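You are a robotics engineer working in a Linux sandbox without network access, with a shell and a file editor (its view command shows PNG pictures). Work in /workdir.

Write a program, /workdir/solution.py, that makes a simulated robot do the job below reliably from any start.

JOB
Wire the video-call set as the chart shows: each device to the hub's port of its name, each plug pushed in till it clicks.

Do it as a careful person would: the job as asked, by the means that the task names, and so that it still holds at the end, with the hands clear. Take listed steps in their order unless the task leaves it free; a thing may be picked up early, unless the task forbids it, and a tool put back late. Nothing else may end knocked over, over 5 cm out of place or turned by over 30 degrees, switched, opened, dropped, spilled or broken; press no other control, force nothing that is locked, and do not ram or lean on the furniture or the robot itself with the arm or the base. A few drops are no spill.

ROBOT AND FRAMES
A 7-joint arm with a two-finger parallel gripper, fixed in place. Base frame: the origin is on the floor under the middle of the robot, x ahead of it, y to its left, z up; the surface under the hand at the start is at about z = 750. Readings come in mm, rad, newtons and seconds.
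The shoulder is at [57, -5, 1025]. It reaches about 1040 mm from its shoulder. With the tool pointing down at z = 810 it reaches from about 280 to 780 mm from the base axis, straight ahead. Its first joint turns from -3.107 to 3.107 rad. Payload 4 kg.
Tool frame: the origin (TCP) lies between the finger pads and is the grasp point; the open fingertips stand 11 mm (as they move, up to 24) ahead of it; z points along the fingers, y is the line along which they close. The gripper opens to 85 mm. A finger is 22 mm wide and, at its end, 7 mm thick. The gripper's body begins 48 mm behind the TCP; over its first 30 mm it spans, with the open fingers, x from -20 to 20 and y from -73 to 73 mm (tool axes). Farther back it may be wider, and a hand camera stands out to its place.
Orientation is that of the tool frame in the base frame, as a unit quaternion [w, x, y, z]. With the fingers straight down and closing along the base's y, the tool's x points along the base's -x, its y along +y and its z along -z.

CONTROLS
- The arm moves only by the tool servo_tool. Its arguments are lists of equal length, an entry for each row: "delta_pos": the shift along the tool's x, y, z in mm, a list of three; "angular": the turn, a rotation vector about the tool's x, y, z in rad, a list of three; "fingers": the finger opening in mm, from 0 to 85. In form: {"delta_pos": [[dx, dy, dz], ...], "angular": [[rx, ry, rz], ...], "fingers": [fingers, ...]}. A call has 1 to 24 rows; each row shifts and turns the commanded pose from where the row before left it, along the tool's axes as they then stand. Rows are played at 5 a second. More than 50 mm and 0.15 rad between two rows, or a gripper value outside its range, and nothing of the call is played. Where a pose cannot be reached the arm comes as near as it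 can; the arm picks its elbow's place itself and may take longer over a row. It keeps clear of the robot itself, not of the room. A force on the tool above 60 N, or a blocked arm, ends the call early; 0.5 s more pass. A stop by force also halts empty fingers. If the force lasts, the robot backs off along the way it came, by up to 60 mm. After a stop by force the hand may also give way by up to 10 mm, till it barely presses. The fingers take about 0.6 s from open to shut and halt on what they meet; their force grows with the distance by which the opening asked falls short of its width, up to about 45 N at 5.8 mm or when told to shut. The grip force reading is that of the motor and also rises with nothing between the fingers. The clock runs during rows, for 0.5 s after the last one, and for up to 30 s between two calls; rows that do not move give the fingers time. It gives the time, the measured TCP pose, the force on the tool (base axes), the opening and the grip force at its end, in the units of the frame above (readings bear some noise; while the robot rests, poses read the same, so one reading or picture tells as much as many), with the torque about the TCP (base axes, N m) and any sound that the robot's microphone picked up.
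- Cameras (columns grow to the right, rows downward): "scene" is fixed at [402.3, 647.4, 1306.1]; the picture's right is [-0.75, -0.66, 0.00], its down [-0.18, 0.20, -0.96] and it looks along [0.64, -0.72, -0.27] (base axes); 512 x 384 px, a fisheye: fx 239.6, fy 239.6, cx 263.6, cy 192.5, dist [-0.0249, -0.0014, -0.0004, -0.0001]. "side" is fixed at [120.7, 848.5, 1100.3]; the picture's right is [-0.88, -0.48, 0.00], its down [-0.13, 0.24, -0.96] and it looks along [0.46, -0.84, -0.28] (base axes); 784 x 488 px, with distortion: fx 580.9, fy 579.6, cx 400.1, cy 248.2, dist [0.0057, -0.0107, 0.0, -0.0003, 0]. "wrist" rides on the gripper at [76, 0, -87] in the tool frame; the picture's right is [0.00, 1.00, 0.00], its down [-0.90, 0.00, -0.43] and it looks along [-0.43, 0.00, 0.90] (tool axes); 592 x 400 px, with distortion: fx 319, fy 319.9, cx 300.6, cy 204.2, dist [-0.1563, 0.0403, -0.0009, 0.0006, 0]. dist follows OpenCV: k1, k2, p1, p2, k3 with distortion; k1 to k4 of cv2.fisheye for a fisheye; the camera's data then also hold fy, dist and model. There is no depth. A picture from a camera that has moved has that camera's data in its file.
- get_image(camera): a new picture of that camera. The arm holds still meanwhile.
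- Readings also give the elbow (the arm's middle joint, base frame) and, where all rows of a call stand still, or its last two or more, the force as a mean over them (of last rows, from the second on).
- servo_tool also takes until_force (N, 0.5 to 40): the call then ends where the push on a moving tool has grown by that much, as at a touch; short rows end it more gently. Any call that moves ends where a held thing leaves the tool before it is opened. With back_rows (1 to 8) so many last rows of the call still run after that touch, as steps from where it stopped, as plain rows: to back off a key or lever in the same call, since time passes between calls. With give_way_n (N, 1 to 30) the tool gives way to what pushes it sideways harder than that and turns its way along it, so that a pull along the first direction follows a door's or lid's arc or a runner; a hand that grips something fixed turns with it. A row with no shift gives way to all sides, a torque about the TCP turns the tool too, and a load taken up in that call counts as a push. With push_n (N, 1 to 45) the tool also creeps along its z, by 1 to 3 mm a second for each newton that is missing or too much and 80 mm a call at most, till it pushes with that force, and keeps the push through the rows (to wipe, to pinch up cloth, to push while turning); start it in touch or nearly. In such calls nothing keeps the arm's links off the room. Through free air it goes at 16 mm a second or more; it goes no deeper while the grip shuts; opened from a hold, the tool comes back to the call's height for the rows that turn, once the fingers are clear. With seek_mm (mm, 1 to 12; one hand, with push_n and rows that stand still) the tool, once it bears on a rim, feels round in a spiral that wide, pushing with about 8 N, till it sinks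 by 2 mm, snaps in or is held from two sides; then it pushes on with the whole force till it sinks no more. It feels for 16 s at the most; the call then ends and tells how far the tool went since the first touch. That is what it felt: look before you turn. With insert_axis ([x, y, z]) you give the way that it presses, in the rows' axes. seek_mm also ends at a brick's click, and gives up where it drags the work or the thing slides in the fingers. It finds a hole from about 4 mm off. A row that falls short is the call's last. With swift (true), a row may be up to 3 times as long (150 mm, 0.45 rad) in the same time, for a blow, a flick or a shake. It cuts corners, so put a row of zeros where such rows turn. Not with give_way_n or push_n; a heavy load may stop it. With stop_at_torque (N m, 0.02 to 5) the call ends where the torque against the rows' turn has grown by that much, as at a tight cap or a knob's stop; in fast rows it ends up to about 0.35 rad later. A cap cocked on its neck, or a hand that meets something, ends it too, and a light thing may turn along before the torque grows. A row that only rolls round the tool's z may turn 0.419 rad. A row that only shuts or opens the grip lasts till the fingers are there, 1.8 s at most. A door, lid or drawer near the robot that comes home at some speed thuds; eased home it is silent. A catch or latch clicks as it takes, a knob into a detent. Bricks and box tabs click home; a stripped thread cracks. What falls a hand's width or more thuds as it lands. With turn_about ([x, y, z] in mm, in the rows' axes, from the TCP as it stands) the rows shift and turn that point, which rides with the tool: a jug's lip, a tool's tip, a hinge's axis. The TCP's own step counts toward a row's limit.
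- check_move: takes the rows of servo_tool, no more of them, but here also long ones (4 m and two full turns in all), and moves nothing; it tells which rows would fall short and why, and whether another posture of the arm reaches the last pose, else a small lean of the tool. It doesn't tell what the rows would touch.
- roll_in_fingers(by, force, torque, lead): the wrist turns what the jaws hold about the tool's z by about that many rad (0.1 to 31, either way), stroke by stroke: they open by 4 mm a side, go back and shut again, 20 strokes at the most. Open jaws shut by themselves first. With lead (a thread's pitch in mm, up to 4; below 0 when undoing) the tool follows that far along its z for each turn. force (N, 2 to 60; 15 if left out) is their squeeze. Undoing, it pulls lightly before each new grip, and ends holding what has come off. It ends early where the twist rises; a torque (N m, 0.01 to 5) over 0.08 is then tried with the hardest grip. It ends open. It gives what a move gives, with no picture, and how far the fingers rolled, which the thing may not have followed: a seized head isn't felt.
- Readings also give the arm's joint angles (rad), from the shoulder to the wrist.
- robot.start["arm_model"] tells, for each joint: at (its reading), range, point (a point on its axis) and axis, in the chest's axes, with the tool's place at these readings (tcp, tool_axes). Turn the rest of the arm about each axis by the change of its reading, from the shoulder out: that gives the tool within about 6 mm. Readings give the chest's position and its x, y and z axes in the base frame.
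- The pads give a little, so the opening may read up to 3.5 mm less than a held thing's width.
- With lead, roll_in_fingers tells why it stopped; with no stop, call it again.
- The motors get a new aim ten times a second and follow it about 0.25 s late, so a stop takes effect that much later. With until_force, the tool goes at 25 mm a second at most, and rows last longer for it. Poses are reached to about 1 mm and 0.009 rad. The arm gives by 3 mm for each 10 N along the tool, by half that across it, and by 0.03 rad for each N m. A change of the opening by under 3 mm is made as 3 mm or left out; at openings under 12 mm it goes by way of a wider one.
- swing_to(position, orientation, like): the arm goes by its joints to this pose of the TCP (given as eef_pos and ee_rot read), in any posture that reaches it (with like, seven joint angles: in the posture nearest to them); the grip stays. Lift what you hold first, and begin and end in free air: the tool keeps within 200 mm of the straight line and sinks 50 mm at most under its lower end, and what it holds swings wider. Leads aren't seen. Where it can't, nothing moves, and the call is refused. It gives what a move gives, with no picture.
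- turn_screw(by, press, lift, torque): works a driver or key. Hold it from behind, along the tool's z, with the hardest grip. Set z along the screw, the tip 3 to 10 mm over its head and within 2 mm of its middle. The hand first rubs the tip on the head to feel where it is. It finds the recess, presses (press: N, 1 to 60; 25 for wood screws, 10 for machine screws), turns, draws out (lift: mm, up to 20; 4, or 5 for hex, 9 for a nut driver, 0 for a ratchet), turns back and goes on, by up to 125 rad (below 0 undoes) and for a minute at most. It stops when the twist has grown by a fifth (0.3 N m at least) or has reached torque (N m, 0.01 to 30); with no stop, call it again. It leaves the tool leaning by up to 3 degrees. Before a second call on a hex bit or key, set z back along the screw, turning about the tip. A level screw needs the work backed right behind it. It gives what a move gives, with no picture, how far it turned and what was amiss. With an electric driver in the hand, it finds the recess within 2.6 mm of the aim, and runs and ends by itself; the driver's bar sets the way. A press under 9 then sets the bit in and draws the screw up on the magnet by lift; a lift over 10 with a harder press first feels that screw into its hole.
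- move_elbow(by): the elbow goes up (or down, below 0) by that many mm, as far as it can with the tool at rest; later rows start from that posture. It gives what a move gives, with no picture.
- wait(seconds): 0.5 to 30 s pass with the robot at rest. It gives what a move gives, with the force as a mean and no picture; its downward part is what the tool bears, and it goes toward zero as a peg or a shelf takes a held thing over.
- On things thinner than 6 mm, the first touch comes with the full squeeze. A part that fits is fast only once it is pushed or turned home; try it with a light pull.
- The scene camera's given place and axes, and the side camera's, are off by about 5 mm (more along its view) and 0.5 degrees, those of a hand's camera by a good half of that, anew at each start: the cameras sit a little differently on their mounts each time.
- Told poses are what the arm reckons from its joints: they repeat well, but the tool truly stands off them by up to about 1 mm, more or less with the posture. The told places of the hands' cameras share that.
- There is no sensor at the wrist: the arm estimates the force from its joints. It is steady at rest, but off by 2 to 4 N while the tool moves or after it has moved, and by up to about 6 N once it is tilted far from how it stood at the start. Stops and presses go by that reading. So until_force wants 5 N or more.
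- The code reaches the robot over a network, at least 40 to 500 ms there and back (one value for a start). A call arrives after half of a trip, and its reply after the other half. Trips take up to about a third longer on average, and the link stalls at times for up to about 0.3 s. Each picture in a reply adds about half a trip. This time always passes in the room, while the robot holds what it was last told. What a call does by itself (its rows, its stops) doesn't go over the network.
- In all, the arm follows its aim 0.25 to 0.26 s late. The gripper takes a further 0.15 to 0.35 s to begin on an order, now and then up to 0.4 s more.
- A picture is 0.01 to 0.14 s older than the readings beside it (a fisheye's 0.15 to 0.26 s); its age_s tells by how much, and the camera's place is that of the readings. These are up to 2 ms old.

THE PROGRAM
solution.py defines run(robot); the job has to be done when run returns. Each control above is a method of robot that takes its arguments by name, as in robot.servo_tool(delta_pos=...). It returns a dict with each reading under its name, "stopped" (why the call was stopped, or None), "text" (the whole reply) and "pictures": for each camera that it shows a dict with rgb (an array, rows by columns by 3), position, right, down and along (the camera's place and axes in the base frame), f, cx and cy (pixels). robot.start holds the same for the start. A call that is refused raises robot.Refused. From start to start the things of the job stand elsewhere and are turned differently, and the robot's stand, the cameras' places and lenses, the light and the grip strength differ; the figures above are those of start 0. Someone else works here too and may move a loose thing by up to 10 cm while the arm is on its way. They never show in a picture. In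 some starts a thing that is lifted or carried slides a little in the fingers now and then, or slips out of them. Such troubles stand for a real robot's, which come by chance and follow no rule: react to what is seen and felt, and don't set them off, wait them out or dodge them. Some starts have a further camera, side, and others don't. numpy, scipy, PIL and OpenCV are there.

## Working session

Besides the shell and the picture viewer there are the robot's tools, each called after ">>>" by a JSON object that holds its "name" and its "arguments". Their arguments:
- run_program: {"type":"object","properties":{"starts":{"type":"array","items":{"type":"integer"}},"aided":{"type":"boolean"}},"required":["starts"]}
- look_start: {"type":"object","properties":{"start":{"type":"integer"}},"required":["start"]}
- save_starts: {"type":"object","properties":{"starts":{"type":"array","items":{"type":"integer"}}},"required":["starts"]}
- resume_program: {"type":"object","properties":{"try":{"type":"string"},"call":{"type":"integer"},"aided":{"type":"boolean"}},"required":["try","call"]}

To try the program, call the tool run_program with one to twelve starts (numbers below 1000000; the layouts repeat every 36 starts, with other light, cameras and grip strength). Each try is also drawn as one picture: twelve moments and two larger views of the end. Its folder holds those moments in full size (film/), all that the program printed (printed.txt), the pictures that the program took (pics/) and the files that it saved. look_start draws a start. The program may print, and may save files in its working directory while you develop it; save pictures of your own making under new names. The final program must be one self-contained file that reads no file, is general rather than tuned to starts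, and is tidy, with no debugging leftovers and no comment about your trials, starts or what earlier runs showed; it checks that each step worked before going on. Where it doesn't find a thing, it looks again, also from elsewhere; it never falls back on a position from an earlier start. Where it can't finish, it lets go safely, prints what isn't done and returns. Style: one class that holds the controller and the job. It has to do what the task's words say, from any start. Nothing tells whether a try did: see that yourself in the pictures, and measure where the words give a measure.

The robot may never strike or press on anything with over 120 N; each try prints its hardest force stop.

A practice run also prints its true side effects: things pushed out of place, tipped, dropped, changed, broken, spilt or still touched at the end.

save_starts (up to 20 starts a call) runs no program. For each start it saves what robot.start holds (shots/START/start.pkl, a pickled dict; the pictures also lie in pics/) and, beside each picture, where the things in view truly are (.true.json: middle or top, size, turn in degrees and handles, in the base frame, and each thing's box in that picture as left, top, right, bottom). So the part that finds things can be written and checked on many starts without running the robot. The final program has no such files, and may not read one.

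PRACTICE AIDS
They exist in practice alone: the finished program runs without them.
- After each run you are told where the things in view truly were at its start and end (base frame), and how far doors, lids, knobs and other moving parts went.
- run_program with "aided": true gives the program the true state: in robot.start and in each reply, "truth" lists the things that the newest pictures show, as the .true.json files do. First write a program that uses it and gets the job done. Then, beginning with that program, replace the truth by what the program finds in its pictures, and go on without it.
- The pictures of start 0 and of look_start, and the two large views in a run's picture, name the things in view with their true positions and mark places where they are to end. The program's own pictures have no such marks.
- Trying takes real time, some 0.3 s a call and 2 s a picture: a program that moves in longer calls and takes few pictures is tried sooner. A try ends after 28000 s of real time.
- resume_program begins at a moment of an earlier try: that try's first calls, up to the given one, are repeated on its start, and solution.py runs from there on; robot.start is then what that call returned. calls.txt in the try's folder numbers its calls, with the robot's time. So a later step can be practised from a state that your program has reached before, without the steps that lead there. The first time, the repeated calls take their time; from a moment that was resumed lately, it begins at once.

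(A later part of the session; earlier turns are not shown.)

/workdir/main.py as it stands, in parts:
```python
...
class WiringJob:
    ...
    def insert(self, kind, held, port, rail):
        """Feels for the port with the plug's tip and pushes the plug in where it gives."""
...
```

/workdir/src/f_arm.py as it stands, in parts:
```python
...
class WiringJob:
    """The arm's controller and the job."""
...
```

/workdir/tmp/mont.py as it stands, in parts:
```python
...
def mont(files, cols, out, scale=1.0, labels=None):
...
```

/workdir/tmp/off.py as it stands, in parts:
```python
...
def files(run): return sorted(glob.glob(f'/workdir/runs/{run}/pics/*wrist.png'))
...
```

```bash
cd /workdir && cat src/h_cable.py src/i_plan.py tmp/dev.py tmp/full.py tmp/brief.sh tmp/off.py
```

```text
    # ------------------------------------------------------------------------------ moving a lead
    def leaning(self, pinch, grasp):
        """The tool's pose for a pinched cable, leant about the cable if the reach asks for it."""
        for lean in sorted(np.arange(-0.7, 0.71, 0.05), key=abs):
            tool = pinch @ grasp
            axis = carry(tool, (1, 0, 0)) - tool[:3, 3]
            axis = np.r_[axis[:2] / np.linalg.norm(axis[:2]), 0]
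            turn = frame(pinch[:3, 3]) @ nudge(np.r_[0, 0, 0, lean * axis]) @ frame(-pinch[:3, 3])
            if self.slack(turn @ tool) > 4 and self.clear(turn @ tool, 0.0):
                return turn @ tool
        return None

    def cable_moves(self, along, stations):
        """The tool's poses that pinch a cable at the first station and take it through the others.

        A station is a place, a yaw and a height; the cable runs at the given yaw at the first."""
        frames = [self.on_table(*station) for station in stations]
        turned = stations[-1][1] - stations[0][1]
        for tilt in (0.0, 0.25, -0.25, 0.45, -0.45):
            for yaw in sorted(wrapped(along + np.array([0, np.pi])), key=lambda y: abs(y + turned / 2 - 0.2)):
                grasp = cable_grasp(yaw - stations[0][1], tilt)
                first = frames[0] @ grasp
                if (max(abs(yaw), abs(yaw + turned)) > 2.4 or self.slack(first) < 4
                        or self.slack(shifted(first, (0, 0, 35))) < 0 or not self.clear(first, 16.0)):
                    continue
                poses = [self.leaning(pinch, grasp) for pinch in frames[1:]]
                if all(pose is not None for pose in poses):
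                    return [first] + poses
        return None

    def pinch(self, lead, index, pose):
        """Takes a lead's cable at one of its points."""
        at, along = cable_frame(lead.cable, index)
        self.fingers = 30.0
        self.travel(self.passable(shifted(pose, (0, 0, 80))), shifted(pose, (0, 0, 35)), rest=2)
        image = top_view([self.look()], self.rail, False)[0][lead.colour]
        shifts = np.arange(-8, 8.1, 0.5)[:, None] * unit(along + np.pi / 2)
        stretch = lead.cable[max(index - 3, 0):index + 4]
        shown = ndimage.gaussian_filter1d(read(image, stretch + shifts[:, None]).mean(1), 2.0)
        shift = shifts[np.argmax(shown)]
        self.note("pinch", lead.colour, at.round(), "shift", shift.round(1), round(float(shown.max()), 2))
        if shown.max() < 0.25:
            raise Setback(f"the {lead.colour} lead isn't where it was")
        pose = shifted(pose, self.rail[:3, :2] @ shift - [0, 0, 0.3 if at[0] > EDGE - 14 else 6])
        self.fingers = 15.0
        self.move(shifted(pose, (0, 0, 18)), shifted(pose, (0, 0, 8)), step=12, rest=2)
        self.play([pose], step=5, rest=1)
        self.grip(0)
        self.note("pinched", self.reading["finger_gap"], self.reading["grip_force"], self.force())
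        if not 0.1 < self.reading["finger_gap"] < 4.0:
            raise Setback(f"the {lead.colour} cable isn't between the fingers, or not alone")

    def shift_lead(self, lead, index, poses, pause):
        """Pinches a lead, takes it through the poses and lets go. It rests at one, to stop swinging."""
        self.pinch(lead, index, poses[0])
        self.aim = self.tool()
        self.way_back = [shifted(poses[0], (0, 0, 8))]
        self.travel(*poses[1:pause], step=24, rest=4)
        self.note("carried", self.reading["finger_gap"])
        if self.reading["finger_gap"] < 0.1:
            raise Setback(f"the {lead.colour} lead slipped out of the fingers")
        self.way_back = [poses[-1]]
        self.travel(*poses[pause:], step=22)
        self.let_go(18.0, 55.0)

    # ------------------------------------------------------------------------------------ planning
    def survey(self, places):
        """Looks at the table from above these places and finds the leads that aren't done."""
        self.fingers, views = OPEN, []
        if carry(np.linalg.inv(self.rail), self.aim[:3, 3])[1] > 0:
            places = places[::-1]
        for y in places:
            pose = self.passable(self.eye_at(carry(self.rail, (-145, y, -PORT_HEIGHT)), 380, above=0.18))
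            self.travel(self.passable(shifted(self.aim, (0, 0, max(0, pose[2, 3] - 100 - self.aim[2, 3])))), pose)
            views.append(self.look())
        joints = np.abs(self.reading["joint angles"])
        self.note("joints", self.reading["joint angles"])
        if joints[0] > 1.9 or joints[2] > 1.9 or joints[4] > 1.9 or joints[6] > 2.2:
            self.swing(self.aim)
        return self.read_scene(views)

    def read_scene(self, views):
        maps, seen = top_view(views, self.rail)
        maps["white"][PLAN_X < EDGE] *= maps["white"][PLAN_X < EDGE] > 0.55
        fixed = np.zeros(seen.shape, np.float32)
        for port in self.home:
            cv2.polylines(fixed, [cells([(0, port), (-42, port)])], False, 1.0, 16)
        scene = Record(maps=maps, seen=seen, fixed=fixed, leads=[])
        plugs = [plug for plug in find_plugs(maps) if plug.at[0] < -22 or abs(plug.yaw) > 0.6]
        for colour in KINDS:
            rows = [row for row in CHART if row[1] == colour and not self.home.issuperset(row[2:])]
            begun = [(row, port) for row in rows for port in row[2:] if port in self.home]
            expected = 2 * len(rows) - len(begun)
            loose = [plug for plug in plugs if plug.colour == colour][:expected]
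            sockets = [self.seen_at(views, (-40, port, 0)) for _, port in begun]
            single = []
            while loose:
                plug = loose.pop(0)
                others = loose + [other for other, _ in single]
                cable, end = trace(maps, plug, [rear(other) for other in others] + sockets)
                if end is None:
                    single.append((plug, cable))
                elif end < len(others):
                    loose = [other for other in loose if other is not others[end]]
                    single = [entry for entry in single if entry[0] is not others[end]]
                    scene.leads.append(make_lead([plug, others[end]], cable, [row for row in rows if not self.home & set(row[2:])]))
                    expected -= 2
                else:
                    scene.leads.append(make_lead([plug], cable, [begun[end - len(others)][0]]))
                    expected -= 1
            for plug, cable in single:
                known = len(begun) == 1 and expected == 1
                scene.leads.append(make_lead([plug], cable, [begun[0][0]] if known else []))
        self.note("scene", [(l.colour, [(p.at.round().tolist(), round(p.yaw, 1)) for p in l.plugs], len(l.cable), [r[0] for r in l.rows]) for l in scene.leads])
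        return scene

    def seen_at(self, views, point):
        """Where a raised point of the rail's frame shows in the top view."""
        eye = min((carry(np.linalg.inv(self.rail), view.pose[:3, 3]) for view in views),
                  key=lambda eye: abs(eye[1] - point[1]))
        return (eye + (point - eye) * (eye[2] + PORT_HEIGHT - 4) / (eye[2] - point[2]))[:2]

    def pluggable(self, scene, plug, port):
        """The tool's tilt if this plug can go from where it lies into the port, or None."""
        if abs(plug.yaw) < 1.5 and plug.at[0] > EDGE + 25 and lies_free(scene, plug):
            return self.grasp_tilt(plug, port)
        return None

    def second_plug_steps(self, scene, lead):
        """Ways to go on with a lead that has one end home."""
        row, (plug,) = lead.rows[0], lead.plugs
        anchor, port = sorted(row[2:], key=lambda y: y not in self.home)
        tilt = self.pluggable(scene, plug, port)
        if tilt is not None:
            yield Step(0.0, "plug", lead, row, lambda: self.plug_in(plug, port, tilt))
        yield from self.tug_steps(scene, lead, row, 1.0, anchor, port)

    def tug_steps(self, scene, lead, row, cost, anchor=None, port=None):
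        """A way to lay a lead's first plug in a free place, by the cable just behind it."""
        plug, room = lead.plugs[0], room_round(scene, lead)
        index = next((i for i in range(3, min(len(lead.cable) - 2, 40))
                      if lead.cable[i, 0] > EDGE - 90 and pinch_is_free(scene, lead, i)), None)
        if index is None:
            return
        at, along = cable_frame(lead.cable, index)
        behind = 5 * index + RELIEF + plug.kind.length / 2
        spots = patch(np.arange(-170.0, -69, 10), np.arange(-400.0, 401, 10))
        options = []
        for yaw in (0.0, -0.45, 0.45):
            grips = spots - behind * unit(yaw)
            rating = crowding(room, plug.kind, spots, yaw) + np.linalg.norm(spots - plug.at, axis=1) / 200 + abs(yaw)
            rating += 5 * (np.linalg.norm(spots - plug.at, axis=1) < 25) + 5 * (grips[:, 0] < EDGE - 30)
            if anchor is not None:
                pull = np.linalg.norm(grips - [-90, anchor], axis=1) + 5 * index
                side = (spots[:, 1] - anchor) * np.sign(port - anchor)
                rating += 9 * (pull > CABLE - 90) + np.maximum(60 - side, 0) / 30 + np.abs(side - 120) / 200
            options += [(rating[k], grips[k], spots[k], yaw) for k in np.argsort(rating)[:8]]
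        start = float(wrapped(along + np.pi))
        for rating, grip, spot, yaw in sorted(options, key=lambda option: option[0]):
            lift = 35 + 2.5 * index
            poses = self.cable_moves(along, [(at, start, 0), (at + 25 * unit(along), start, lift),
                                             (grip + 35 * unit(yaw), yaw, lift), (grip + 10 * unit(yaw), yaw, 15), (grip, yaw, 7)])
            landed = Record(at=spot, yaw=yaw, kind=plug.kind)
            if poses is not None and (port is None or self.grasp_tilt(landed, port) is not None):
                yield Step(cost + rating, "tug", lead, row, lambda: self.shift_lead(lead, index, poses, 3), (index, spot, yaw))
                return

    def first_plug_steps(self, scene, lead, row):
        """Ways to plug in one end of a loose lead from where it lies."""
        plugs, ports = sorted(lead.plugs, key=lambda plug: plug.at[1]), sorted(row[2:])
        for k in (0, 1):
            plug, other, port = plugs[k], plugs[1 - k], ports[k]
            strain = first_plug_strain(other.at, port, ports[1 - k])
            tilt = self.pluggable(scene, plug, port) if strain < 2.5 and abs(other.yaw) < 1.2 else None
            if tilt is not None:
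                cost = 2 + strain + 1.5 * (self.pluggable(scene, other, ports[1 - k]) is None)
                yield Step(cost, "plug", lead, row, lambda a=plug, b=port, c=tilt: self.plug_in(a, b, c))

    def carry_steps(self, scene, lead, row):
        """A way to lift a loose lead by its middle and lay it down before its ports."""
        middle, kind, ports = (len(lead.cable) - 1) / 2, lead.plugs[0].kind, sorted(row[2:])
        indices = sorted(range(int(middle) - 12, int(middle) + 14), key=lambda i: abs(i - middle))
        indices = [i for i in indices if pinch_is_free(scene, lead, i)]
        room = room_round(scene, lead)
        spots = patch(np.arange(-175.0, -69, 7.5), np.arange(-390.0, 391, 7.5))
        for index in indices[:12:4]:
            at, along = cable_frame(lead.cable, index)
            centre = np.mean([plug.at for plug in lead.plugs], 0)
            facing = max(wrapped(along + np.array([1, -1]) * np.pi / 2),
                         key=lambda yaw: unit(yaw) @ (lead.cable.mean(0) - at))
            longer = 5 * (index - middle) * np.sign(np.sin(along - facing))
            options = []
            for yaw in (0.0, -0.3, 0.3):
                right, left = np.moveaxis(placed(np.array([(longer, -29), (-longer, 29)]), spots, yaw), 1, 0)
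                rating = (crowding(room, kind, right, yaw) + crowding(room, kind, left, yaw) + 2 * abs(yaw)
                          + np.minimum(first_plug_strain(left, *ports), first_plug_strain(right, *ports[::-1]))
                          + np.abs(spots[:, 0] + 105) / 150 + 3 * (np.linalg.norm(spots - centre, axis=1) < 25))
                options += [(rating[k], spots[k], yaw, (right[k], left[k])) for k in np.argsort(rating)[:25]]
            for rating, spot, yaw, landed in sorted(options, key=lambda option: option[0]):
                if any(self.grasp_tilt(Record(at=place, yaw=yaw, kind=kind), port) is None
                       for place, port in zip(landed, ports)):
                    continue
                covered = any(plug.at[0] > -190 and min(other[2:]) - 20 < plug.at[1] < max(other[2:]) + 20
                              for plug in lead.plugs for other in CHART if self.home.issuperset(other[2:]))
                stations, pause = carry_stations(at, facing, centre, covered, spot, yaw, abs(longer))
                poses = self.cable_moves(along, stations)
                if poses is not None:
                    yield Step(3.5 + rating + abs(longer) / 25, "carry", lead, row,
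                               lambda: self.shift_lead(lead, index, poses, pause), (longer, spot, yaw, covered))
                    return
                break

    def steps(self, scene, only):
        """All the ways to get on with the job from what the survey shows."""
        for lead in scene.leads:
            rows = [row for row in lead.rows if only in (None, row)]
            if len(lead.plugs) == 1 and rows:
                yield from self.second_plug_steps(scene, lead)
            elif len(lead.plugs) == 1 and only is None:
                yield from self.tug_steps(scene, lead, None, 12.0)
            elif rows:
                others = [other for other in scene.leads if other is not lead]
                burden = sum(2.0 * np.clip(lies_over(scene.maps, other, lead) + 0.7, 0, 1.5)
                             for other in others if touches(other, lead))
                for row in rows:
                    low, high = sorted(row[2:])
                    buried = sum(0.3 * (low < plug.at[1] < high) for other in others for plug in other.plugs)
                    extra = burden + buried + abs(row[3]) / 150
                    for step in (*self.first_plug_steps(scene, lead, row), *self.carry_steps(scene, lead, row)):
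                        yield step._replace(cost=step.cost + extra)
                if only is None:
                    yield from self.tug_steps(scene, lead, None, 10.0 + burden)

    def advance(self, row):
        """Looks and takes the best step. Gives the chart's row if its lead is still to be finished."""
        scene = self.survey([-270, 0, 270] if row is None else [np.mean(row[2:])])

        def key(step):
            return step.name, step.lead.colour, len(self.home)

        steps = sorted(self.steps(scene, row), key=lambda step: step.cost + 1.5 * self.tried[key(step)])
        self.note("steps", [(round(float(s.cost), 1), s.name, s.lead.colour, s.row and s.row[0]) for s in steps[:7]], steps and steps[0].info)
        if not steps or (row is not None and steps[0].cost > 8):
            raise Setback("there is no good way to go on from this view")
        self.tried[key(steps[0])] += 1
        steps[0].take()
        row = steps[0].row
        return None if row is None or self.home.issuperset(row[2:]) else row

    def withdraw(self):
        """Puts down what the hand holds and takes the hand off the table."""
        self.aim = self.tool()
        try:
            if self.way_back and self.fingers == 0 and self.reading["finger_gap"] > 0.1:
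                self.travel(*self.way_back, step=20)
        except Setback:
            self.aim = self.tool()
        self.way_back = []
        if self.fingers == 0:
            self.grip(max(self.reading["finger_gap"] + 12, 16))
        self.aim = self.tool()
        self.play([self.aim @ frame((0, 0, -50))], step=25)

    def wire(self, row=None):
        for _ in range(70):
            if len(self.home) == len(PORTS):
                break
            self.checkpoint(row)
            try:
                row = self.advance(row)
            except Setback as trouble:
                self.note("SETBACK", trouble)
                self.withdraw()
                row = None

import pickle, os, traceback
np.set_printoptions(suppress=True, linewidth=200, legacy="1.25")
class Counted:
    def __init__(self, robot, calls=0):
        self.inner, self.calls, self.start, self.Refused = robot, calls, robot.start, robot.Refused
    def __getattr__(self, name):
        def call(**kw):
            self.calls += 1
            return getattr(self.inner, name)(**kw)
        return call

class Dev(WiringJob):
    def note(self, *a):
        with open("log.txt", "a") as f:
            print(f"[{self.reading['clock']:.0f} #{self.robot.calls}]", *a, file=f)
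    def checkpoint(self, row=None):
        state = {k: v for k, v in self.__dict__.items() if k not in ("robot", "reading")}
        state["reading"] = {k: v for k, v in self.reading.items() if k != "pictures"}
        state["row"] = row
        pickle.dump(state, open(f"ck_{self.robot.calls}.pkl", "wb"))
        self.note("checkpoint", sorted(self.home))
    @classmethod
    def resume(cls, robot, run, call):
        j = cls.__new__(cls)
        j.__dict__.update(pickle.load(open(f"/workdir/runs/{run}/ck_{call}.pkl", "rb")))
        j.robot = Counted(robot, call)
        return j
    def overview(self, *ys):
        vs = []
        self.fingers = OPEN
        for y in ys:
            self.travel(self.eye_at(carry(self.rail, (-145, y, -37)), 380, 0, 0.45, above=0.18)); vs.append(self.look())
        maps, _ = top_view(vs, self.rail)
        return maps, find_plugs(maps)
    def look(self):
        v = super().look()
        self.shots = getattr(self, "shots", 0) + 1
        self.note("   (pic", self.shots, ")") if False else None
        return v
    def read_scene(self, views):
        scene = super().read_scene(views)
        COL = dict(red=(0,0,255),blue=(255,120,0),green=(0,200,0),yellow=(0,220,255),white=(255,255,255))
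        im = np.clip(sum(scene.maps[c][::-1,::-1,None]*np.array(COL[c])*0.9 for c in scene.maps)+scene.fixed[::-1,::-1,None]*60,0,255).astype(np.uint8).copy()
        px = lambda p: np.round(np.stack([PLAN_Y[-1]-p[...,1],PLAN_X[-1]-p[...,0]],-1)).astype(np.int32)
        for l in scene.leads:
            cv2.polylines(im,[px(l.cable)],False,(255,0,255),1)
            for p in l.plugs:
                cv2.arrowedLine(im,tuple(px(p.at)),tuple(px(p.at+30*unit(p.yaw))),(255,0,255) if lies_free(scene,p) else (0,0,0),2)
        cv2.imwrite(f"plan_{self.robot.calls:04d}.png", im[:390,130:1130])
        return scene

def run(robot):
    j = Dev(Counted(robot))
    try:
        j.find_rail(); j.calibrate()
        j.wire()
    except Exception:
        j.note(traceback.format_exc()); print(traceback.format_exc()[-600:])
    print("home", len(j.home), "setbacks", open("log.txt").read().count("SETBACK"))
#!/bin/bash
# brief.sh run [from] [to]
grep -E "steps|SETBACK|joints|pinched|Error|Refused" /workdir/runs/$1/log.txt | sed -E "s/array//g; s/\), \(/ | /g; s/'//g" | cut -c1-${2:-170}
import sys,glob,json,pickle,re
sys.path.insert(0,'/workdir'); sys.path.insert(0,'/workdir/tmp')
import numpy as np, cv2
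import main as M
from main import *
from mont import mont
np.set_printoptions(precision=3,suppress=True,linewidth=200)
def pic(f):
    p=json.load(open(f[:-4]+'.json')); p['rgb']=cv2.imread(f)[...,::-1].copy(); return p
def job(run):
    s=int(re.search(r'start(\d+)',run).group(1))%36
    return WiringJob(Record(start=pickle.load(open(f'/workdir/shots/{s}/start.pkl','rb'))))
def files(run): return sorted(glob.glob(f'/workdir/runs/{run}/pics/*wrist.png'))
def bgr(v,g=1.): return np.clip(v.rgb[...,::-1]*g,0,255).astype(np.uint8).copy()
import os
def calibrated(r,first=None):
    """job with calibration from a run's pictures (cached)"""
    j=job(r);c=f'/workdir/runs/{r}/calib.pkl'
    if os.path.exists(c):
        j.mount,j.rail,j.bloom=pickle.load(open(c,'rb'))[:3];return j
    fs=files(r)
    k=first if first is not None else (2 if r.startswith('012') else 3)
    v=j.view_of(pic(fs[k-1]),85);rough,_=spot_rail(v);j.rail,_=fit_rail(v,rough,LOOSE_RAIL)
    j.fit_mount([j.view_of(pic(f),85) for f in fs[k:k+7]])
    pickle.dump((j.mount,j.rail,j.bloom),open(c,'wb'));return j
RUNS=['012_start10','012_start24','012_start30']+['013_start%d'%s for s in (4,5,14,17,20,23,25,33)]
COL=dict(red=(0,0,255),blue=(255,120,0),green=(0,200,0),yellow=(0,220,255),white=(255,255,255))
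def px(p): 
    p=np.asarray(p); return np.round(np.stack([PLAN_Y[-1]-p[...,1],PLAN_X[-1]-p[...,0]],-1)).astype(np.int32)
def planimg(maps):
    return np.clip(sum(maps[c][::-1,::-1,None]*np.array(COL[c])*0.6 for c in maps),0,255).astype(np.uint8).copy()

WiringJob.note=lambda self,*a: print(*a)
```

View /workdir/start0/pics/000_scene.png

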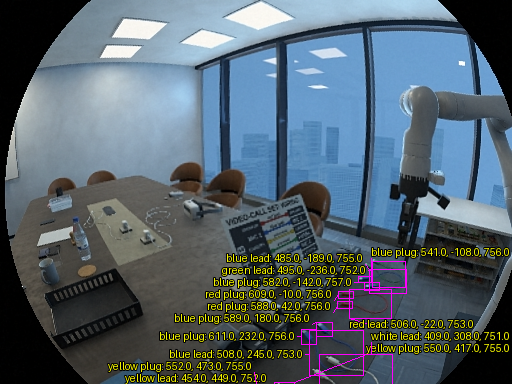

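```bash
cd /workdir && ls runs | tail -8 && tmp/brief.sh 016_start4 200 | head -40; grep joints runs/016_start24/log.txt runs/016_start25/log.txt | cut -c1-120 | head -80
```

```text
013_start33
013_start4
013_start5
014_start25
015_start25
016_start24
016_start25
016_start4
[41 #25] joints [1.302, 0.368, 0.014, 1.618, 0.492, 1.08, -1.508]
[41 #25] steps [(2.5, plug, blue, MIC 2 | 2.6, plug, blue, MIC 2 | 4.1, carry, blue, MIC 2 | 4.7, carry, blue, MIC 1 | 4.8, plug, blue, MIC 1 | 7.2, carry, blue, MIC 2 | 7.8, carry, green, PANEL)] Non
[70 #42] joints [0.164, -0.436, 0.171, 2.386, 0.094, 0.73, -0.042]
[70 #42] steps [(0.0, plug, blue, MIC 2 | 1.2, tug, blue, MIC 2)] None
[103 #63] joints [-1.597, -0.394, -2.707, 1.609, 0.297, 1.005, -1.29]
Refused: it found no way there; nothing moved
runs/016_start24/log.txt:[41 #25] joints [0.658, 0.449, -0.421, 1.536, 0.658, 1.045, -1.321]
runs/016_start24/log.txt:[70 #43] joints [0.986, -0.051, 1.216, 2.103, 3.037, -0.621, -2.831]
runs/016_start24/log.txt:[114 #66] joints [0.661, 0.445, -0.415, 1.543, 0.658, 1.037, -1.325]
runs/016_start24/log.txt:[137 #79] joints [0.48, 0.504, -0.714, 1.536, 0.815, 1.124, -1.433]
runs/016_start24/log.txt:[161 #92] joints [0.387, 0.562, -0.895, 1.538, 0.93, 1.197, -1.51]
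runs/016_start24/log.txt:[191 #112] joints [0.04, 0.394, -1.002, 1.789, 0.848, 1.023, -1.388]
runs/016_start24/log.txt:[224 #134] joints [-1.417, 0.216, -0.988, 1.943, -0.037, 0.679, 0.499]
runs/016_start24/log.txt:[255 #146] joints [0.164, 0.176, -0.552, 1.916, 0.541, 0.782, -1.021]
runs/016_start24/log.txt:[282 #164] joints [0.155, 0.185, -0.581, 1.915, 0.571, 0.796, -1.066]
runs/016_start24/log.txt:[316 #187] joints [-0.757, 0.11, -0.201, 1.965, -0.328, 0.712, 0.773]
runs/016_start24/log.txt:[338 #200] joints [0.613, 0.457, -0.492, 1.543, 0.696, 1.054, -1.349]
runs/016_start24/log.txt:[368 #212] joints [-1.354, 0.141, -0.998, 1.997, -0.073, 0.651, 0.44]
runs/016_start24/log.txt:[396 #231] joints [-0.995, 0.079, -0.581, 2.014, -0.225, 0.658, 0.579]
runs/016_start24/log.txt:[426 #252] joints [0.492, 0.497, -0.689, 1.541, 0.805, 1.11, -1.426]
runs/016_start24/log.txt:[450 #265] joints [0.386, 0.564, -0.899, 1.529, 0.925, 1.203, -1.504]
runs/016_start24/log.txt:[472 #278] joints [0.374, 0.572, -0.922, 1.532, 0.942, 1.213, -1.515]
runs/016_start24/log.txt:[498 #293] joints [0.372, 0.578, -0.929, 1.529, 0.942, 1.218, -1.518]
runs/016_start24/log.txt:[521 #306] joints [0.363, 0.581, -0.949, 1.536, 0.956, 1.223, -1.524]
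runs/016_start24/log.txt:[552 #325] joints [0.363, 0.576, -0.937, 1.536, 0.949, 1.213, -1.52]
runs/016_start24/log.txt:[578 #340] joints [0.368, 0.572, -0.93, 1.538, 0.946, 1.211, -1.522]
runs/016_start24/log.txt:[608 #352] joints [0.244, 0.506, -0.96, 1.642, 0.916, 1.145, -1.475]
runs/016_start24/log.txt:[635 #371] joints [0.253, 0.494, -0.941, 1.646, 0.902, 1.133, -1.475]
runs/016_start24/log.txt:[653 #382] joints [0.25, 0.501, -0.949, 1.641, 0.902, 1.143, -1.471]
runs/016_start24/log.txt:[672 #393] joints [0.222, 0.511, -0.995, 1.651, 0.932, 1.148, -1.491]
runs/016_start24/log.txt:[691 #404] joints [0.208, 0.52, -1.014, 1.649, 0.939, 1.157, -1.494]
runs/016_start24/log.txt:[728 #429] joints [-1.625, 0.386, -1.372, 1.941, 0.351, 0.709, 0.133]
runs/016_start24/log.txt:[752 #444] joints [0.38, 0.565, -0.904, 1.529, 0.925, 1.203, -1.506]
runs/016_start24/log.txt:[778 #459] joints [0.379, 0.565, -0.911, 1.539, 0.937, 1.203, -1.517]
runs/016_start24/log.txt:[802 #472] joints [0.365, 0.576, -0.935, 1.534, 0.946, 1.215, -1.518]
runs/016_start24/log.txt:[825 #485] joints [0.356, 0.586, -0.956, 1.531, 0.962, 1.227, -1.525]
runs/016_start24/log.txt:[848 #498] joints [0.365, 0.578, -0.941, 1.534, 0.953, 1.22, -1.524]
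runs/016_start24/log.txt:[872 #511] joints [0.361, 0.574, -0.946, 1.536, 0.951, 1.218, -1.524]
runs/016_start24/log.txt:[894 #524] joints [0.358, 0.588, -0.96, 1.529, 0.965, 1.234, -1.529]
runs/016_start24/log.txt:[918 #537] joints [0.356, 0.586, -0.963, 1.534, 0.965, 1.23, -1.532]
runs/016_start24/log.txt:[943 #552] joints [0.367, 0.571, -0.932, 1.536, 0.942, 1.211, -1.515]
runs/016_start24/log.txt:[969 #567] joints [0.36, 0.572, -0.939, 1.536, 0.942, 1.211, -1.513]
runs/016_start24/log.txt:[993 #580] joints [0.353, 0.579, -0.951, 1.534, 0.955, 1.218, -1.52]
runs/016_start24/log.txt:[1017 #593] joints [0.36, 0.579, -0.951, 1.538, 0.958, 1.222, -1.525]
runs/016_start24/log.txt:[1043 #608] joints [0.37, 0.576, -0.929, 1.527, 0.941, 1.218, -1.515]
runs/016_start24/log.txt:[1066 #621] joints [0.356, 0.579, -0.953, 1.538, 0.958, 1.218, -1.525]
runs/016_start24/log.txt:[1092 #636] joints [0.365, 0.579, -0.939, 1.529, 0.946, 1.222, -1.511]
runs/016_start24/log.txt:[1122 #648] joints [-1.372, 0.333, -1.642, 2.066, 0.646, 0.738, -0.604]
runs/016_start24/log.txt:[1152 #667] joints [-1.419, 0.248, -1.6, 2.075, 0.497, 0.668, -0.454]
runs/016_start25/log.txt:[44 #25] joints [0.351, 0.298, -0.557, 1.772, 0.648, 0.911, -1.22]
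runs/016_start25/log.txt:[79 #44] joints [-1.576, 0.316, -1.272, 1.948, 0.218, 0.679, 0.241]
runs/016_start25/log.txt:[135 #79] joints [0.257, 0.321, -0.681, 1.768, 0.693, 0.934, -1.257]
runs/016_start25/log.txt:[167 #91] joints [-0.524, 0.101, -0.944, 2.018, 0.403, 0.682, -0.667]
runs/016_start25/log.txt:[214 #121] joints [-0.407, 0.082, -0.817, 2.019, 0.375, 0.677, -0.648]
runs/016_start25/log.txt:[251 #143] joints [0.117, 0.438, 1.272, 1.826, 2.213, -1.131, -1.66]
runs/016_start25/log.txt:[291 #156] joints [0.25, 0.117, -0.332, 1.962, 0.429, 0.728, -0.841]
runs/016_start25/log.txt:[320 #167] joints [0.257, 0.11, -0.316, 1.969, 0.417, 0.717, -0.838]
runs/016_start25/log.txt:[358 #191] joints [0.096, 0.12, -0.494, 1.965, 0.454, 0.73, -0.866]
runs/016_start25/log.txt:[407 #221] joints [-0.464, 0.248, 0.405, 1.803, -0.569, 0.878, 1.161]
runs/016_start25/log.txt:[440 #233] joints [-0.501, 0.173, 0.237, 1.89, -0.482, 0.787, 1.018]
runs/016_start25/log.txt:[467 #250] joints [-0.328, 0.178, 0.443, 1.894, -0.534, 0.817, 1.068]
runs/016_start25/log.txt:[504 #273] joints [0.447, 0.278, -0.422, 1.773, 0.583, 0.885, -1.161]
runs/016_start25/log.txt:[537 #285] joints [0.105, 0.253, -0.724, 1.85, 0.648, 0.867, -1.152]
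runs/016_start25/log.txt:[566 #303] joints [0.072, 0.264, -0.773, 1.855, 0.675, 0.874, -1.183]
runs/016_start25/log.txt:[586 #314] joints [0.056, 0.26, -0.777, 1.859, 0.661, 0.866, -1.168]
runs/016_start25/log.txt:[606 #325] joints [0.007, 0.283, -0.857, 1.854, 0.705, 0.894, -1.201]
runs/016_start25/log.txt:[642 #346] joints [-1.14, 0.278, -0.445, 1.784, -0.25, 0.778, 0.88]
runs/016_start25/log.txt:[673 #358] joints [-0.819, 0.059, -0.473, 2.026, -0.204, 0.651, 0.494]
runs/016_start25/log.txt:[703 #377] joints [-0.503, 0.044, -0.129, 2.035, -0.257, 0.661, 0.545]
runs/016_start25/log.txt:[724 #388] joints [-0.414, 0.042, -0.052, 2.035, -0.243, 0.66, 0.517]
```

```bash
cd /workdir && tmp/brief.sh 016_start24 210 | grep -v joints | head -90
```

```text
[41 #25] steps [(4.0, plug, blue, MIC 2 | 4.5, plug, blue, MIC 2 | 6.1, carry, blue, MIC 2 | 6.4, plug, blue, MIC 1 | 7.0, carry, white, POWER | 7.4, carry, red, SPEAKER | 7.6, carry, yellow, CAMERA)] None
[81 #44] steps [(0.0, plug, blue, MIC 2 | 1.3, tug, blue, MIC 2)] None
[114 #66] steps [(4.3, carry, green, PANEL | 6.3, plug, blue, MIC 1 | 6.5, carry, white, POWER | 7.6, carry, yellow, CAMERA | 7.9, carry, blue, MIC 1 | 10.1, tug, yellow, None | 10.1, tug, green, None)] (-0.0, 
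[125 #71] pinched 0.0 27.9 [-1.08  0.33  0.97]
[125 #71] SETBACK the green cable isnt between the fingers, or not alone
[137 #79] steps [(4.3, carry, green, PANEL | 6.2, carry, white, POWER | 6.6, plug, blue, MIC 1 | 7.6, carry, yellow, CAMERA | 8.2, carry, blue, MIC 1 | 10.1, tug, yellow, None | 10.1, tug, green, None)] (0.0, (
[148 #84] pinched 0.0 27.7 [-2.04  0.41  2.14]
[148 #84] SETBACK the green cable isnt between the fingers, or not alone
[161 #92] steps [(6.4, plug, blue, MIC 1 | 6.4, carry, white, POWER | 4.3, carry, green, PANEL | 7.6, carry, yellow, CAMERA | 8.0, carry, blue, MIC 1 | 10.1, tug, yellow, None | 10.1, tug, green, None)] None
[191 #112] steps [(0.0, plug, blue, MIC 1 | 1.5, tug, blue, MIC 1)] None
[224 #134] steps [(4.2, carry, yellow, CAMERA | 4.3, carry, green, PANEL | 4.9, carry, white, POWER | 10.1, tug, yellow, None | 10.1, tug, green, None | 10.1, tug, white, None | 12.1, tug, red, None)] (0.0, ([-
[236 #139] pinched 3.1 37.9 [-1.47  0.55  2.51]
[255 #146] steps [(2.2, plug, yellow, CAMERA | 2.7, plug, yellow, CAMERA | 4.7, carry, yellow, CAMERA)] None
[282 #164] steps [(0.0, plug, yellow, CAMERA | 1.6, tug, yellow, CAMERA)] None
[316 #187] steps [(4.3, carry, green, PANEL | 4.7, carry, white, POWER | 10.1, tug, green, None | 10.1, tug, white, None | 12.1, tug, red, None)] (-0.0, ([ -70. , -157.5]), 0.0, False)
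[326 #192] pinched 0.0 27.2 [-2.39  0.42  2.26]
[326 #192] SETBACK the green cable isnt between the fingers, or not alone
[338 #200] steps [(4.9, carry, white, POWER | 4.3, carry, green, PANEL | 10.1, tug, green, None | 10.1, tug, white, None | 12.1, tug, red, None)] (2.5, ([ -70. , -172.5]), 0.0, True)
[347 #205] pinched 3.1 37.6 [-2.77 -0.56  1.03]
[368 #212] steps [(3.1, plug, white, POWER | 4.5, plug, white, POWER | 6.9, carry, white, POWER)] None
[396 #231] steps [(0.0, plug, white, POWER | 1.3, tug, white, POWER)] None
[426 #252] steps [(7.7, carry, green, PANEL | 10.1, tug, green, None | 12.1, tug, red, None)] (-0.0, ([ -70., -195.]), -0.3, True)
[438 #257] pinched 0.0 30.2 [-3.31  0.53  0.97]
[438 #257] SETBACK the green cable isnt between the fingers, or not alone
[450 #265] steps [(7.7, carry, green, PANEL | 10.1, tug, green, None | 12.1, tug, red, None)] (-0.0, ([ -70., -195.]), -0.3, True)
[460 #270] pinched 0.0 27.4 [-0.95  0.79 -0.42]
[460 #270] SETBACK the green cable isnt between the fingers, or not alone
[472 #278] steps [(10.1, tug, green, None | 7.7, carry, green, PANEL | 12.1, tug, red, None)] (3, ([-170., -340.]), 0.0)
[483 #283] pinched 2.7 38.2 [-1.83  2.13  1.36]
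[498 #293] steps [(7.8, carry, green, PANEL | 10.1, tug, green, None | 12.1, tug, red, None)] (2.5, ([ -70., -195.]), -0.3, True)
[509 #298] pinched 0.0 30.5 [-2.12 -0.12  0.85]
[509 #298] SETBACK the green cable isnt between the fingers, or not alone
[521 #306] steps [(10.1, tug, green, None | 12.1, tug, red, None | 7.8, carry, green, PANEL)] (3, ([-160., -360.]), 0.0)
[534 #312] pinched 2.7 37.7 [-1.35  0.84  1.58]
[552 #325] steps [(12.1, tug, red, None | 12.1, tug, green, None | 12.1, tug, green, None)] (3, ([-140.,  -10.]), 0.0)
[562 #330] pinched 3.1 37.1 [-0.79 -0.06  0.72]
[578 #340] steps [(4.6, carry, red, SPEAKER | 10.1, tug, red, None | 12.1, tug, green, None | 12.1, tug, green, None)] (2.5, ([-130.,  315.]), 0.0, True)
[588 #345] pinched 3.1 38.2 [-3.57  1.58  2.39]
[608 #352] steps [(2.8, plug, red, SPEAKER | 4.7, carry, red, SPEAKER)] None
[635 #371] steps [(1.5, tug, red, SPEAKER)] (3, ([-150.,  280.]), 0.0)
[643 #376] pinched 3.1 37.8 [-2.37  0.68  1.43]
[653 #382] steps [(1.4, tug, red, SPEAKER)] (3, ([-170.,  260.]), 0.0)
[662 #387] pinched 2.7 37.4 [-2.07  0.9   0.99]
[672 #393] steps [(1.5, tug, red, SPEAKER)] (3, ([-170.,  260.]), 0.0)
[681 #398] pinched 3.1 38.0 [-1.73  0.37  0.79]
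[691 #404] steps [(0.0, plug, red, SPEAKER | 1.5, tug, red, SPEAKER)] None
[728 #429] steps [(12.1, tug, green, None | 12.1, tug, green, None)] (4, ([-170., -330.]), 0.0)
[736 #434] pinched 3.1 37.7 [-1.88  1.18  1.78]
[752 #444] steps [(12.1, tug, green, None | 12.4, tug, green, None)] (3, ([-160., -400.]), 0.0)
[763 #449] pinched 2.7 38.1 [-4.64  1.41  4.51]
[778 #459] steps [(4.2, carry, green, PANEL | 10.1, tug, green, None)] (-0.0, ([-175. ,  -52.5]), 0.0, True)
[789 #464] pinched 0.0 30.4 [-1.55  1.35  1.13]
[789 #464] SETBACK the green cable isnt between the fingers, or not alone
[802 #472] steps [(4.2, carry, green, PANEL | 10.1, tug, green, None)] (-0.0, ([-175. ,  -52.5]), 0.0, True)
[812 #477] pinched 0.0 27.2 [-2.74  0.57  1.54]
[812 #477] SETBACK the green cable isnt between the fingers, or not alone
[825 #485] steps [(4.2, carry, green, PANEL | 10.1, tug, green, None)] (-0.0, ([-175. ,  -52.5]), 0.0, True)
[836 #490] pinched 0.0 28.9 [-3.07  1.27  1.25]
[836 #490] SETBACK the green cable isnt between the fingers, or not alone
[848 #498] steps [(4.2, carry, green, PANEL | 10.1, tug, green, None)] (-0.0, ([-175. ,  -52.5]), 0.0, True)
[859 #503] pinched 0.0 29.1 [-1.39  0.35  1.6 ]
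[859 #503] SETBACK the green cable isnt between the fingers, or not alone
[872 #511] steps [(4.2, carry, green, PANEL | 10.1, tug, green, None)] (-0.0, ([-175. ,  -52.5]), 0.0, True)
[882 #516] pinched 0.0 30.9 [-1.46  1.39  0.98]
[882 #516] SETBACK the green cable isnt between the fingers, or not alone
[894 #524] steps [(4.2, carry, green, PANEL | 10.1, tug, green, None)] (-0.0, ([-175. ,  -52.5]), 0.0, True)
[905 #529] pinched 0.0 27.2 [-2.69  0.18  2.52]
[905 #529] SETBACK the green cable isnt between the fingers, or not alone
[918 #537] steps [(10.1, tug, green, None | 4.2, carry, green, PANEL)] (3, ([-170., -350.]), 0.0)
[928 #542] pinched 3.1 37.9 [-1.77  1.36  0.61]
[943 #552] steps [(12.1, tug, green, None | 12.2, tug, green, None)] (3, ([-170., -320.]), 0.0)
[954 #557] pinched 3.1 37.3 [-2.57  0.52  1.53]
[969 #567] steps [(4.3, carry, green, PANEL | 10.1, tug, green, None)] (-0.0, ([-175. ,  -52.5]), 0.0, True)
[980 #572] pinched 0.0 29.0 [-3.96  0.46  1.94]
[980 #572] SETBACK the green cable isnt between the fingers, or not alone
[993 #580] steps [(4.5, carry, green, PANEL | 10.1, tug, green, None)] (2.5, ([-175. ,  -52.5]), 0.0, True)
[1004 #585] pinched 0.0 29.4 [-1.19  0.34  0.98]
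[1004 #585] SETBACK the green cable isnt between the fingers, or not alone
[1017 #593] steps [(10.1, tug, green, None | 4.2, carry, green, PANEL)] (3, ([-160., -340.]), 0.0)
[1028 #598] pinched 2.7 37.7 [-2.47  1.32  4.06]
[1043 #608] steps [(4.2, carry, green, PANEL | 10.1, tug, green, None)] (-0.0, ([-175. ,  -52.5]), 0.0, True)
[1054 #613] pinched 0.0 30.0 [-2.13 -0.74  0.76]
[1054 #613] SETBACK the green cable isnt between the fingers, or not alone
[1066 #621] steps [(10.1, tug, green, None | 4.2, carry, green, PANEL)] (3, ([-150., -360.]), 0.0)
[1077 #626] pinched 3.1 37.6 [-1.85  0.33  1.36]
[1092 #636] steps [(4.2, carry, green, PANEL | 10.1, tug, green, None)] (-0.0, ([-175. ,  -52.5]), 0.0, True)
[1103 #641] pinched 1.7 37.2 [-0.85  0.54  2.3 ]
[1122 #648] steps [(2.7, plug, green, PANEL | 3.3, plug, green, PANEL | 5.3, carry, green, PANEL)] None
[1152 #667] steps [(0.0, plug, green, PANEL | 1.2, tug, green, PANEL)] None
```

```bash
cd /workdir && grep -E "pinch " runs/016_start24/log.txt | cut -c1-110; ls runs/016_start24 | head -20; ls runs/016_start24/pics | head; sed -n 60,75p runs/016_start24/calls.txt | cut -c1-200; cat tmp/mont.py
```

```text
[120 #68] pinch green [-326. -300.] shift [-2.9  0.7] 0.58
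[143 #81] pinch green [-326. -301.] shift [-2.4  0.5] 0.56
[231 #136] pinch yellow [-218.  447.] shift [-1.6  1.2] 0.75
[321 #189] pinch green [-326. -300.] shift [-2.4  0.6] 0.55
[342 #202] pinch white [-205.  151.] shift [-0.2 -0.5] 0.88
[432 #254] pinch green [-326. -299.] shift [-2.9  0.7] 0.59
[455 #267] pinch green [-326. -300.] shift [-2.9  0.6] 0.58
[478 #280] pinch green [-212. -302.] shift [-0.2 -0.5] 0.93
[504 #295] pinch green [-328. -357.] shift [-2.9  0.6] 0.58
[528 #309] pinch green [-210. -341.] shift [-0.  -0.5] 0.9
[557 #327] pinch red [-157.  -58.] shift [ 0. -0.] 0.94
[582 #342] pinch red [-255. -101.] shift [0.4 0.3] 0.83
[638 #373] pinch red [-136.  290.] shift [-0.2 -0.5] 0.93
[656 #384] pinch red [-166.  266.] shift [-0.4 -0.2] 0.91
[676 #395] pinch red [-169.  237.] shift [-0. -0.] 0.91
[732 #431] pinch green [-207. -359.] shift [-0.1 -0.5] 0.91
[758 #446] pinch green [-219. -395.] shift [ 0.4 -0.9] 0.84
[784 #461] pinch green [-319. -367.] shift [-3.5 -0.5] 0.55
[807 #474] pinch green [-319. -366.] shift [-3.5 -0.4] 0.58
[830 #487] pinch green [-319. -367.] shift [-3.5 -0.4] 0.6
[854 #500] pinch green [-319. -366.] shift [-3.  -0.3] 0.58
[877 #513] pinch green [-319. -366.] shift [-3.5 -0.4] 0.54
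[900 #526] pinch green [-319. -366.] shift [-3.5 -0.4] 0.59
[923 #539] pinch green [-210. -329.] shift [ 0.  -0.5] 0.9
[948 #554] pinch green [-211. -351.] shift [-0.  -0.5] 0.93
[974 #569] pinch green [-315. -373.] shift [-3.  -0.4] 0.63
[998 #582] pinch green [-315. -372.] shift [-3.  -0.3] 0.58
[1022 #595] pinch green [-211. -323.] shift [-0. -0.] 0.92
[1049 #610] pinch green [-313. -379.] shift [-3. -0.] 0.63
[1072 #623] pinch green [-201. -343.] shift [-0.  -0.5] 0.91
[1098 #638] pinch green [-309. -384.] shift [-2.5  0.1] 0.68
calls.txt
ck_110.pkl
ck_128.pkl
ck_144.pkl
ck_162.pkl
ck_181.pkl
ck_19.pkl
ck_194.pkl
ck_210.pkl
ck_229.pkl
ck_246.pkl
ck_259.pkl
ck_272.pkl
ck_287.pkl
ck_300.pkl
ck_319.pkl
ck_334.pkl
ck_350.pkl
ck_369.pkl
ck_380.pkl
000_scene.json
000_scene.png
000_side.json
000_side.png
000_wrist.json
000_wrist.png
004_wrist.json
004_wrist.png
006_wrist.json
006_wrist.png
60 104.7 s get_image
61 107.8 s servo_tool
62 107.9 s get_image
63 110.8 s servo_tool
64 111.0 s get_image
65 113.7 s servo_tool
66 113.9 s get_image
67 120.0 s servo_tool
68 120.2 s get_image
69 122.2 s servo_tool
70 123.4 s servo_tool
71 125.1 s servo_tool
72 126.8 s servo_tool
73 127.8 s servo_tool
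74 131.5 s servo_tool
75 131.7 s get_image
import cv2, numpy as np, sys, os
def mont(files, cols, out, scale=1.0, labels=None):
    ims=[cv2.imread(f) if isinstance(f,str) else f for f in files]
    ims=[cv2.resize(i,None,fx=scale,fy=scale,interpolation=cv2.INTER_AREA if scale<1 else cv2.INTER_CUBIC) for i in ims]
    h=max(i.shape[0] for i in ims); w=max(i.shape[1] for i in ims)
    rows=(len(ims)+cols-1)//cols
    M=np.zeros((rows*h,cols*w,3),np.uint8)
    for k,i in enumerate(ims):
        r,c=divmod(k,cols); M[r*h:r*h+i.shape[0],c*w:c*w+i.shape[1]]=i
        if labels: cv2.putText(M,str(labels[k]),(c*w+5,r*h+20),0,0.6,(0,255,255),2)
    cv2.imwrite(out,M)
```

```bash
cd /workdir && ls runs/016_start24/pics | grep wrist.png | tr '\n' ' ' | cut -c1-900; python3 -c "
import sys; sys.path.insert(0,'tmp')
from mont import mont
p='runs/016_start24/pics/%03d_wrist.png'
mont([p%62,p%68,p%461,p%638],2,'tmp/a.png')"
```

```text
000_wrist.png 004_wrist.png 006_wrist.png 009_wrist.png 011_wrist.png 013_wrist.png 016_wrist.png 018_wrist.png 021_wrist.png 023_wrist.png 026_wrist.png 028_wrist.png 031_wrist.png 034_wrist.png 040_wrist.png 051_wrist.png 053_wrist.png 057_wrist.png 064_wrist.png 075_wrist.png 077_wrist.png 080_wrist.png 082_wrist.png 085_wrist.png 093_wrist.png 096_wrist.png 098_wrist.png 101_wrist.png 109_wrist.png 111_wrist.png 114_wrist.png 116_wrist.png 122_wrist.png 134_wrist.png 137_wrist.png 139_wrist.png 145_wrist.png 155_wrist.png 157_wrist.png 159_wrist.png 161_wrist.png 164_wrist.png 175_wrist.png 178_wrist.png 183_wrist.png 193_wrist.png 195_wrist.png 197_wrist.png 203_wrist.png 214_wrist.png 216_wrist.png 218_wrist.png 220_wrist.png 223_wrist.png 230_wrist.png 232_wrist.png 235_wrist.png 237_wrist.png 248_wrist.png 250_wrist.png 256_wrist.png 266_wrist.png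 268_wrist.png 271_wrist.png 276_[ WARN:0@0.008] global loadsave.cpp:275 findDecoder imread_('runs/016_start24/pics/062_wrist.png'): can't open/read file: check file path/integrity
[ WARN:0@0.008] global loadsave.cpp:275 findDecoder imread_('runs/016_start24/pics/068_wrist.png'): can't open/read file: check file path/integrity
[ WARN:0@0.008] global loadsave.cpp:275 findDecoder imread_('runs/016_start24/pics/461_wrist.png'): can't open/read file: check file path/integrity
[ WARN:0@0.008] global loadsave.cpp:275 findDecoder imread_('runs/016_start24/pics/638_wrist.png'): can't open/read file: check file path/integrity
Traceback (most recent call last):
  File "<string>", line 5, in <module>
    mont([p%62,p%68,p%461,p%638],2,'tmp/a.png')
    ~~~~^^^^^^^^^^^^^^^^^^^^^^^^^^^^^^^^^^^^^^^
  File "/workdir/tmp/mont.py", line 4, in mont
    ims=[cv2.resize(i,None,fx=scale,fy=scale,interpolation=cv2.INTER_AREA if scale<1 else cv2.INTER_CUBIC) for i in ims]
         ~~~~~~~~~~^^^^^^^^^^^^^^^^^^^^^^^^^^^^^^^^^^^^^^^^^^^^^^^^^^^^^^^^^^^^^^^^^^^^^^^^^^^^^^^^^^^^^^^
cv2.error: OpenCV(4.12.0) /io/opencv/modules/imgproc/src/resize.cpp:4208: error: (-215:Assertion failed) !ssize.empty() in function 'resize'
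```

View /workdir/tmp/a.png

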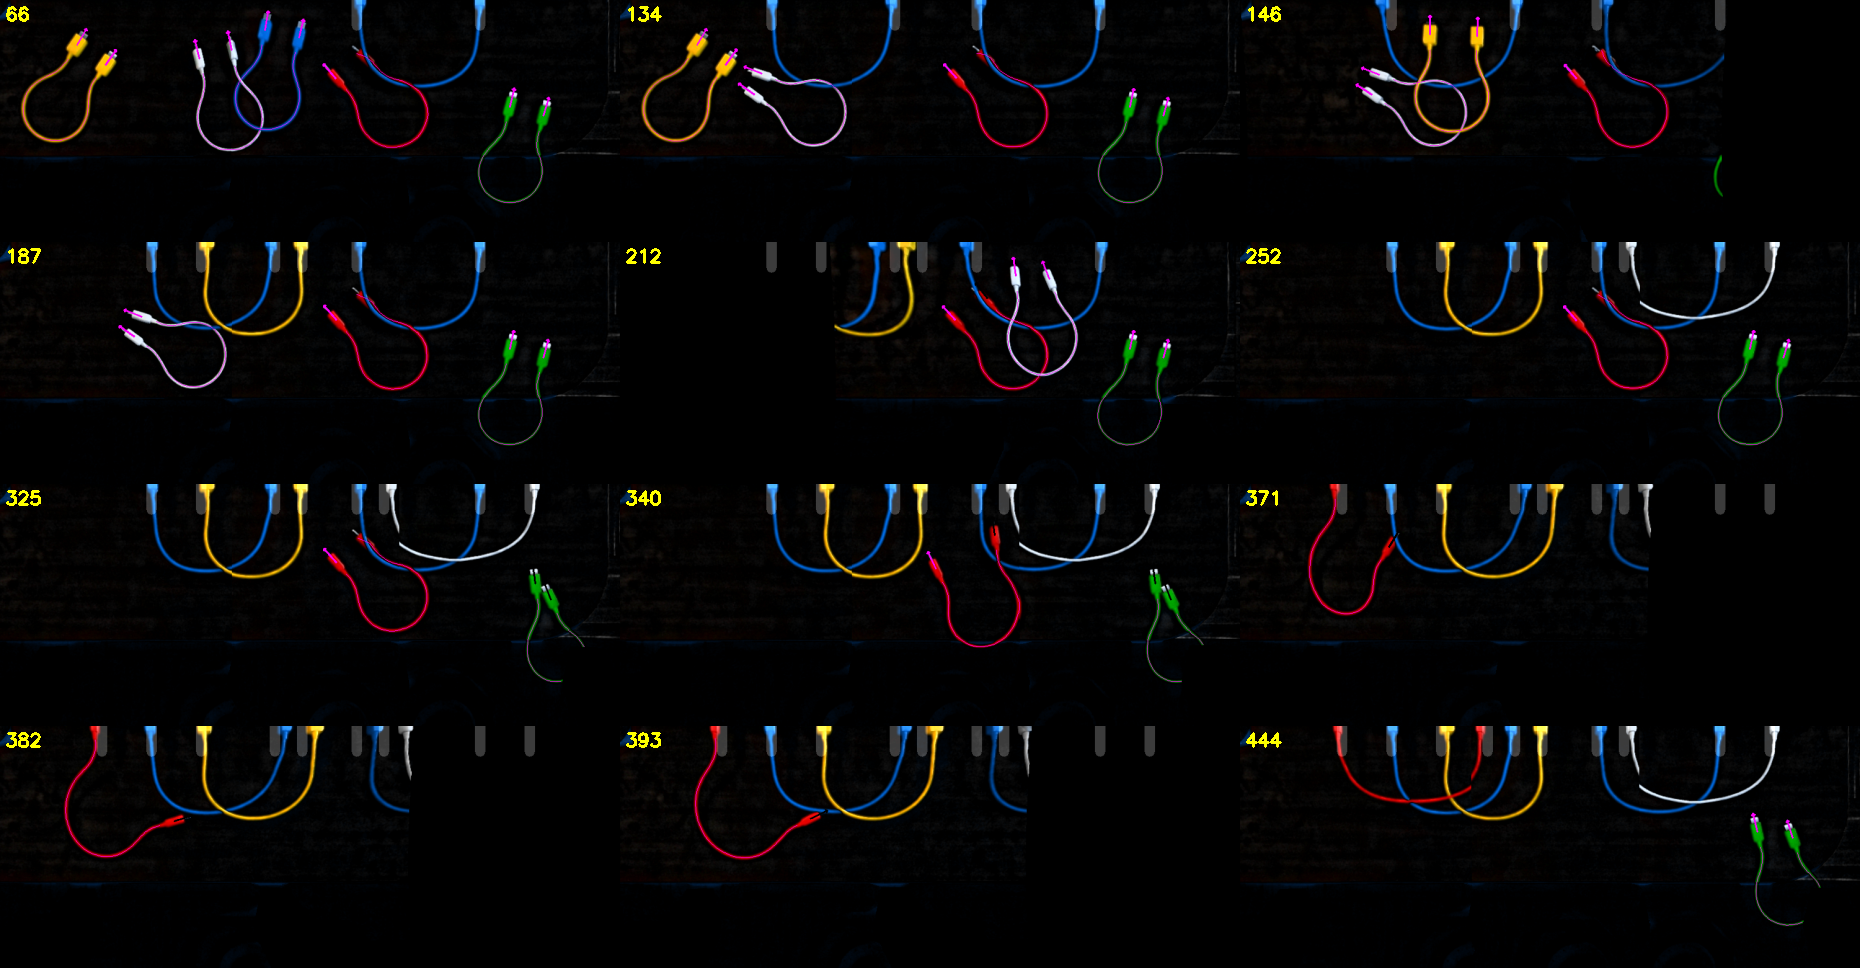

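```bash
cd /workdir && cat >> tmp/off.py <<'EOF'

def callpic(run,call):
    """file of the picture taken by this call"""
    calls=[int(l.split()[0]) for l in open(f'/workdir/runs/{run}/calls.txt') if 'get_image' in l]
    fs=[f for f in files(run) if not f.endswith('000_wrist.png')]
    return fs[max(k for k,c in enumerate(calls) if c<=call)]
def ck(run,call=None):
    """job restored from the last checkpoint at or before this call"""
    cs=sorted(int(re.search(r'ck_(\d+)',f).group(1)) for f in glob.glob(f'/workdir/runs/{run}/ck_*.pkl'))
    c=max(k for k in cs if call is None or k<=call)
    j=WiringJob.__new__(WiringJob); j.__dict__.update(pickle.load(open(f'/workdir/runs/{run}/ck_{c}.pkl','rb'))); return j
def show(run,calls,cols=3,scale=1.0,out='/workdir/tmp/a.png'):
    mont([callpic(run,c) for c in calls],cols,out,scale,calls)
def plans(run,calls=None,cols=3,scale=0.62,out='/workdir/tmp/a.png'):
    fs=sorted(glob.glob(f'/workdir/runs/{run}/plan_*.png'))
    if calls is not None: fs=[f for f in fs if calls[0]<=int(f[-8:-4])<=calls[1]] if isinstance(calls,tuple) else [f for f in fs if int(f[-8:-4]) in calls]
    mont(fs,cols,out,scale,[int(f[-8:-4]) for f in fs])
EOF
cd tmp && python3 -c "
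from off import *
show('016_start24',[62,68,461,638],2)"
```

```text
(no output)
```

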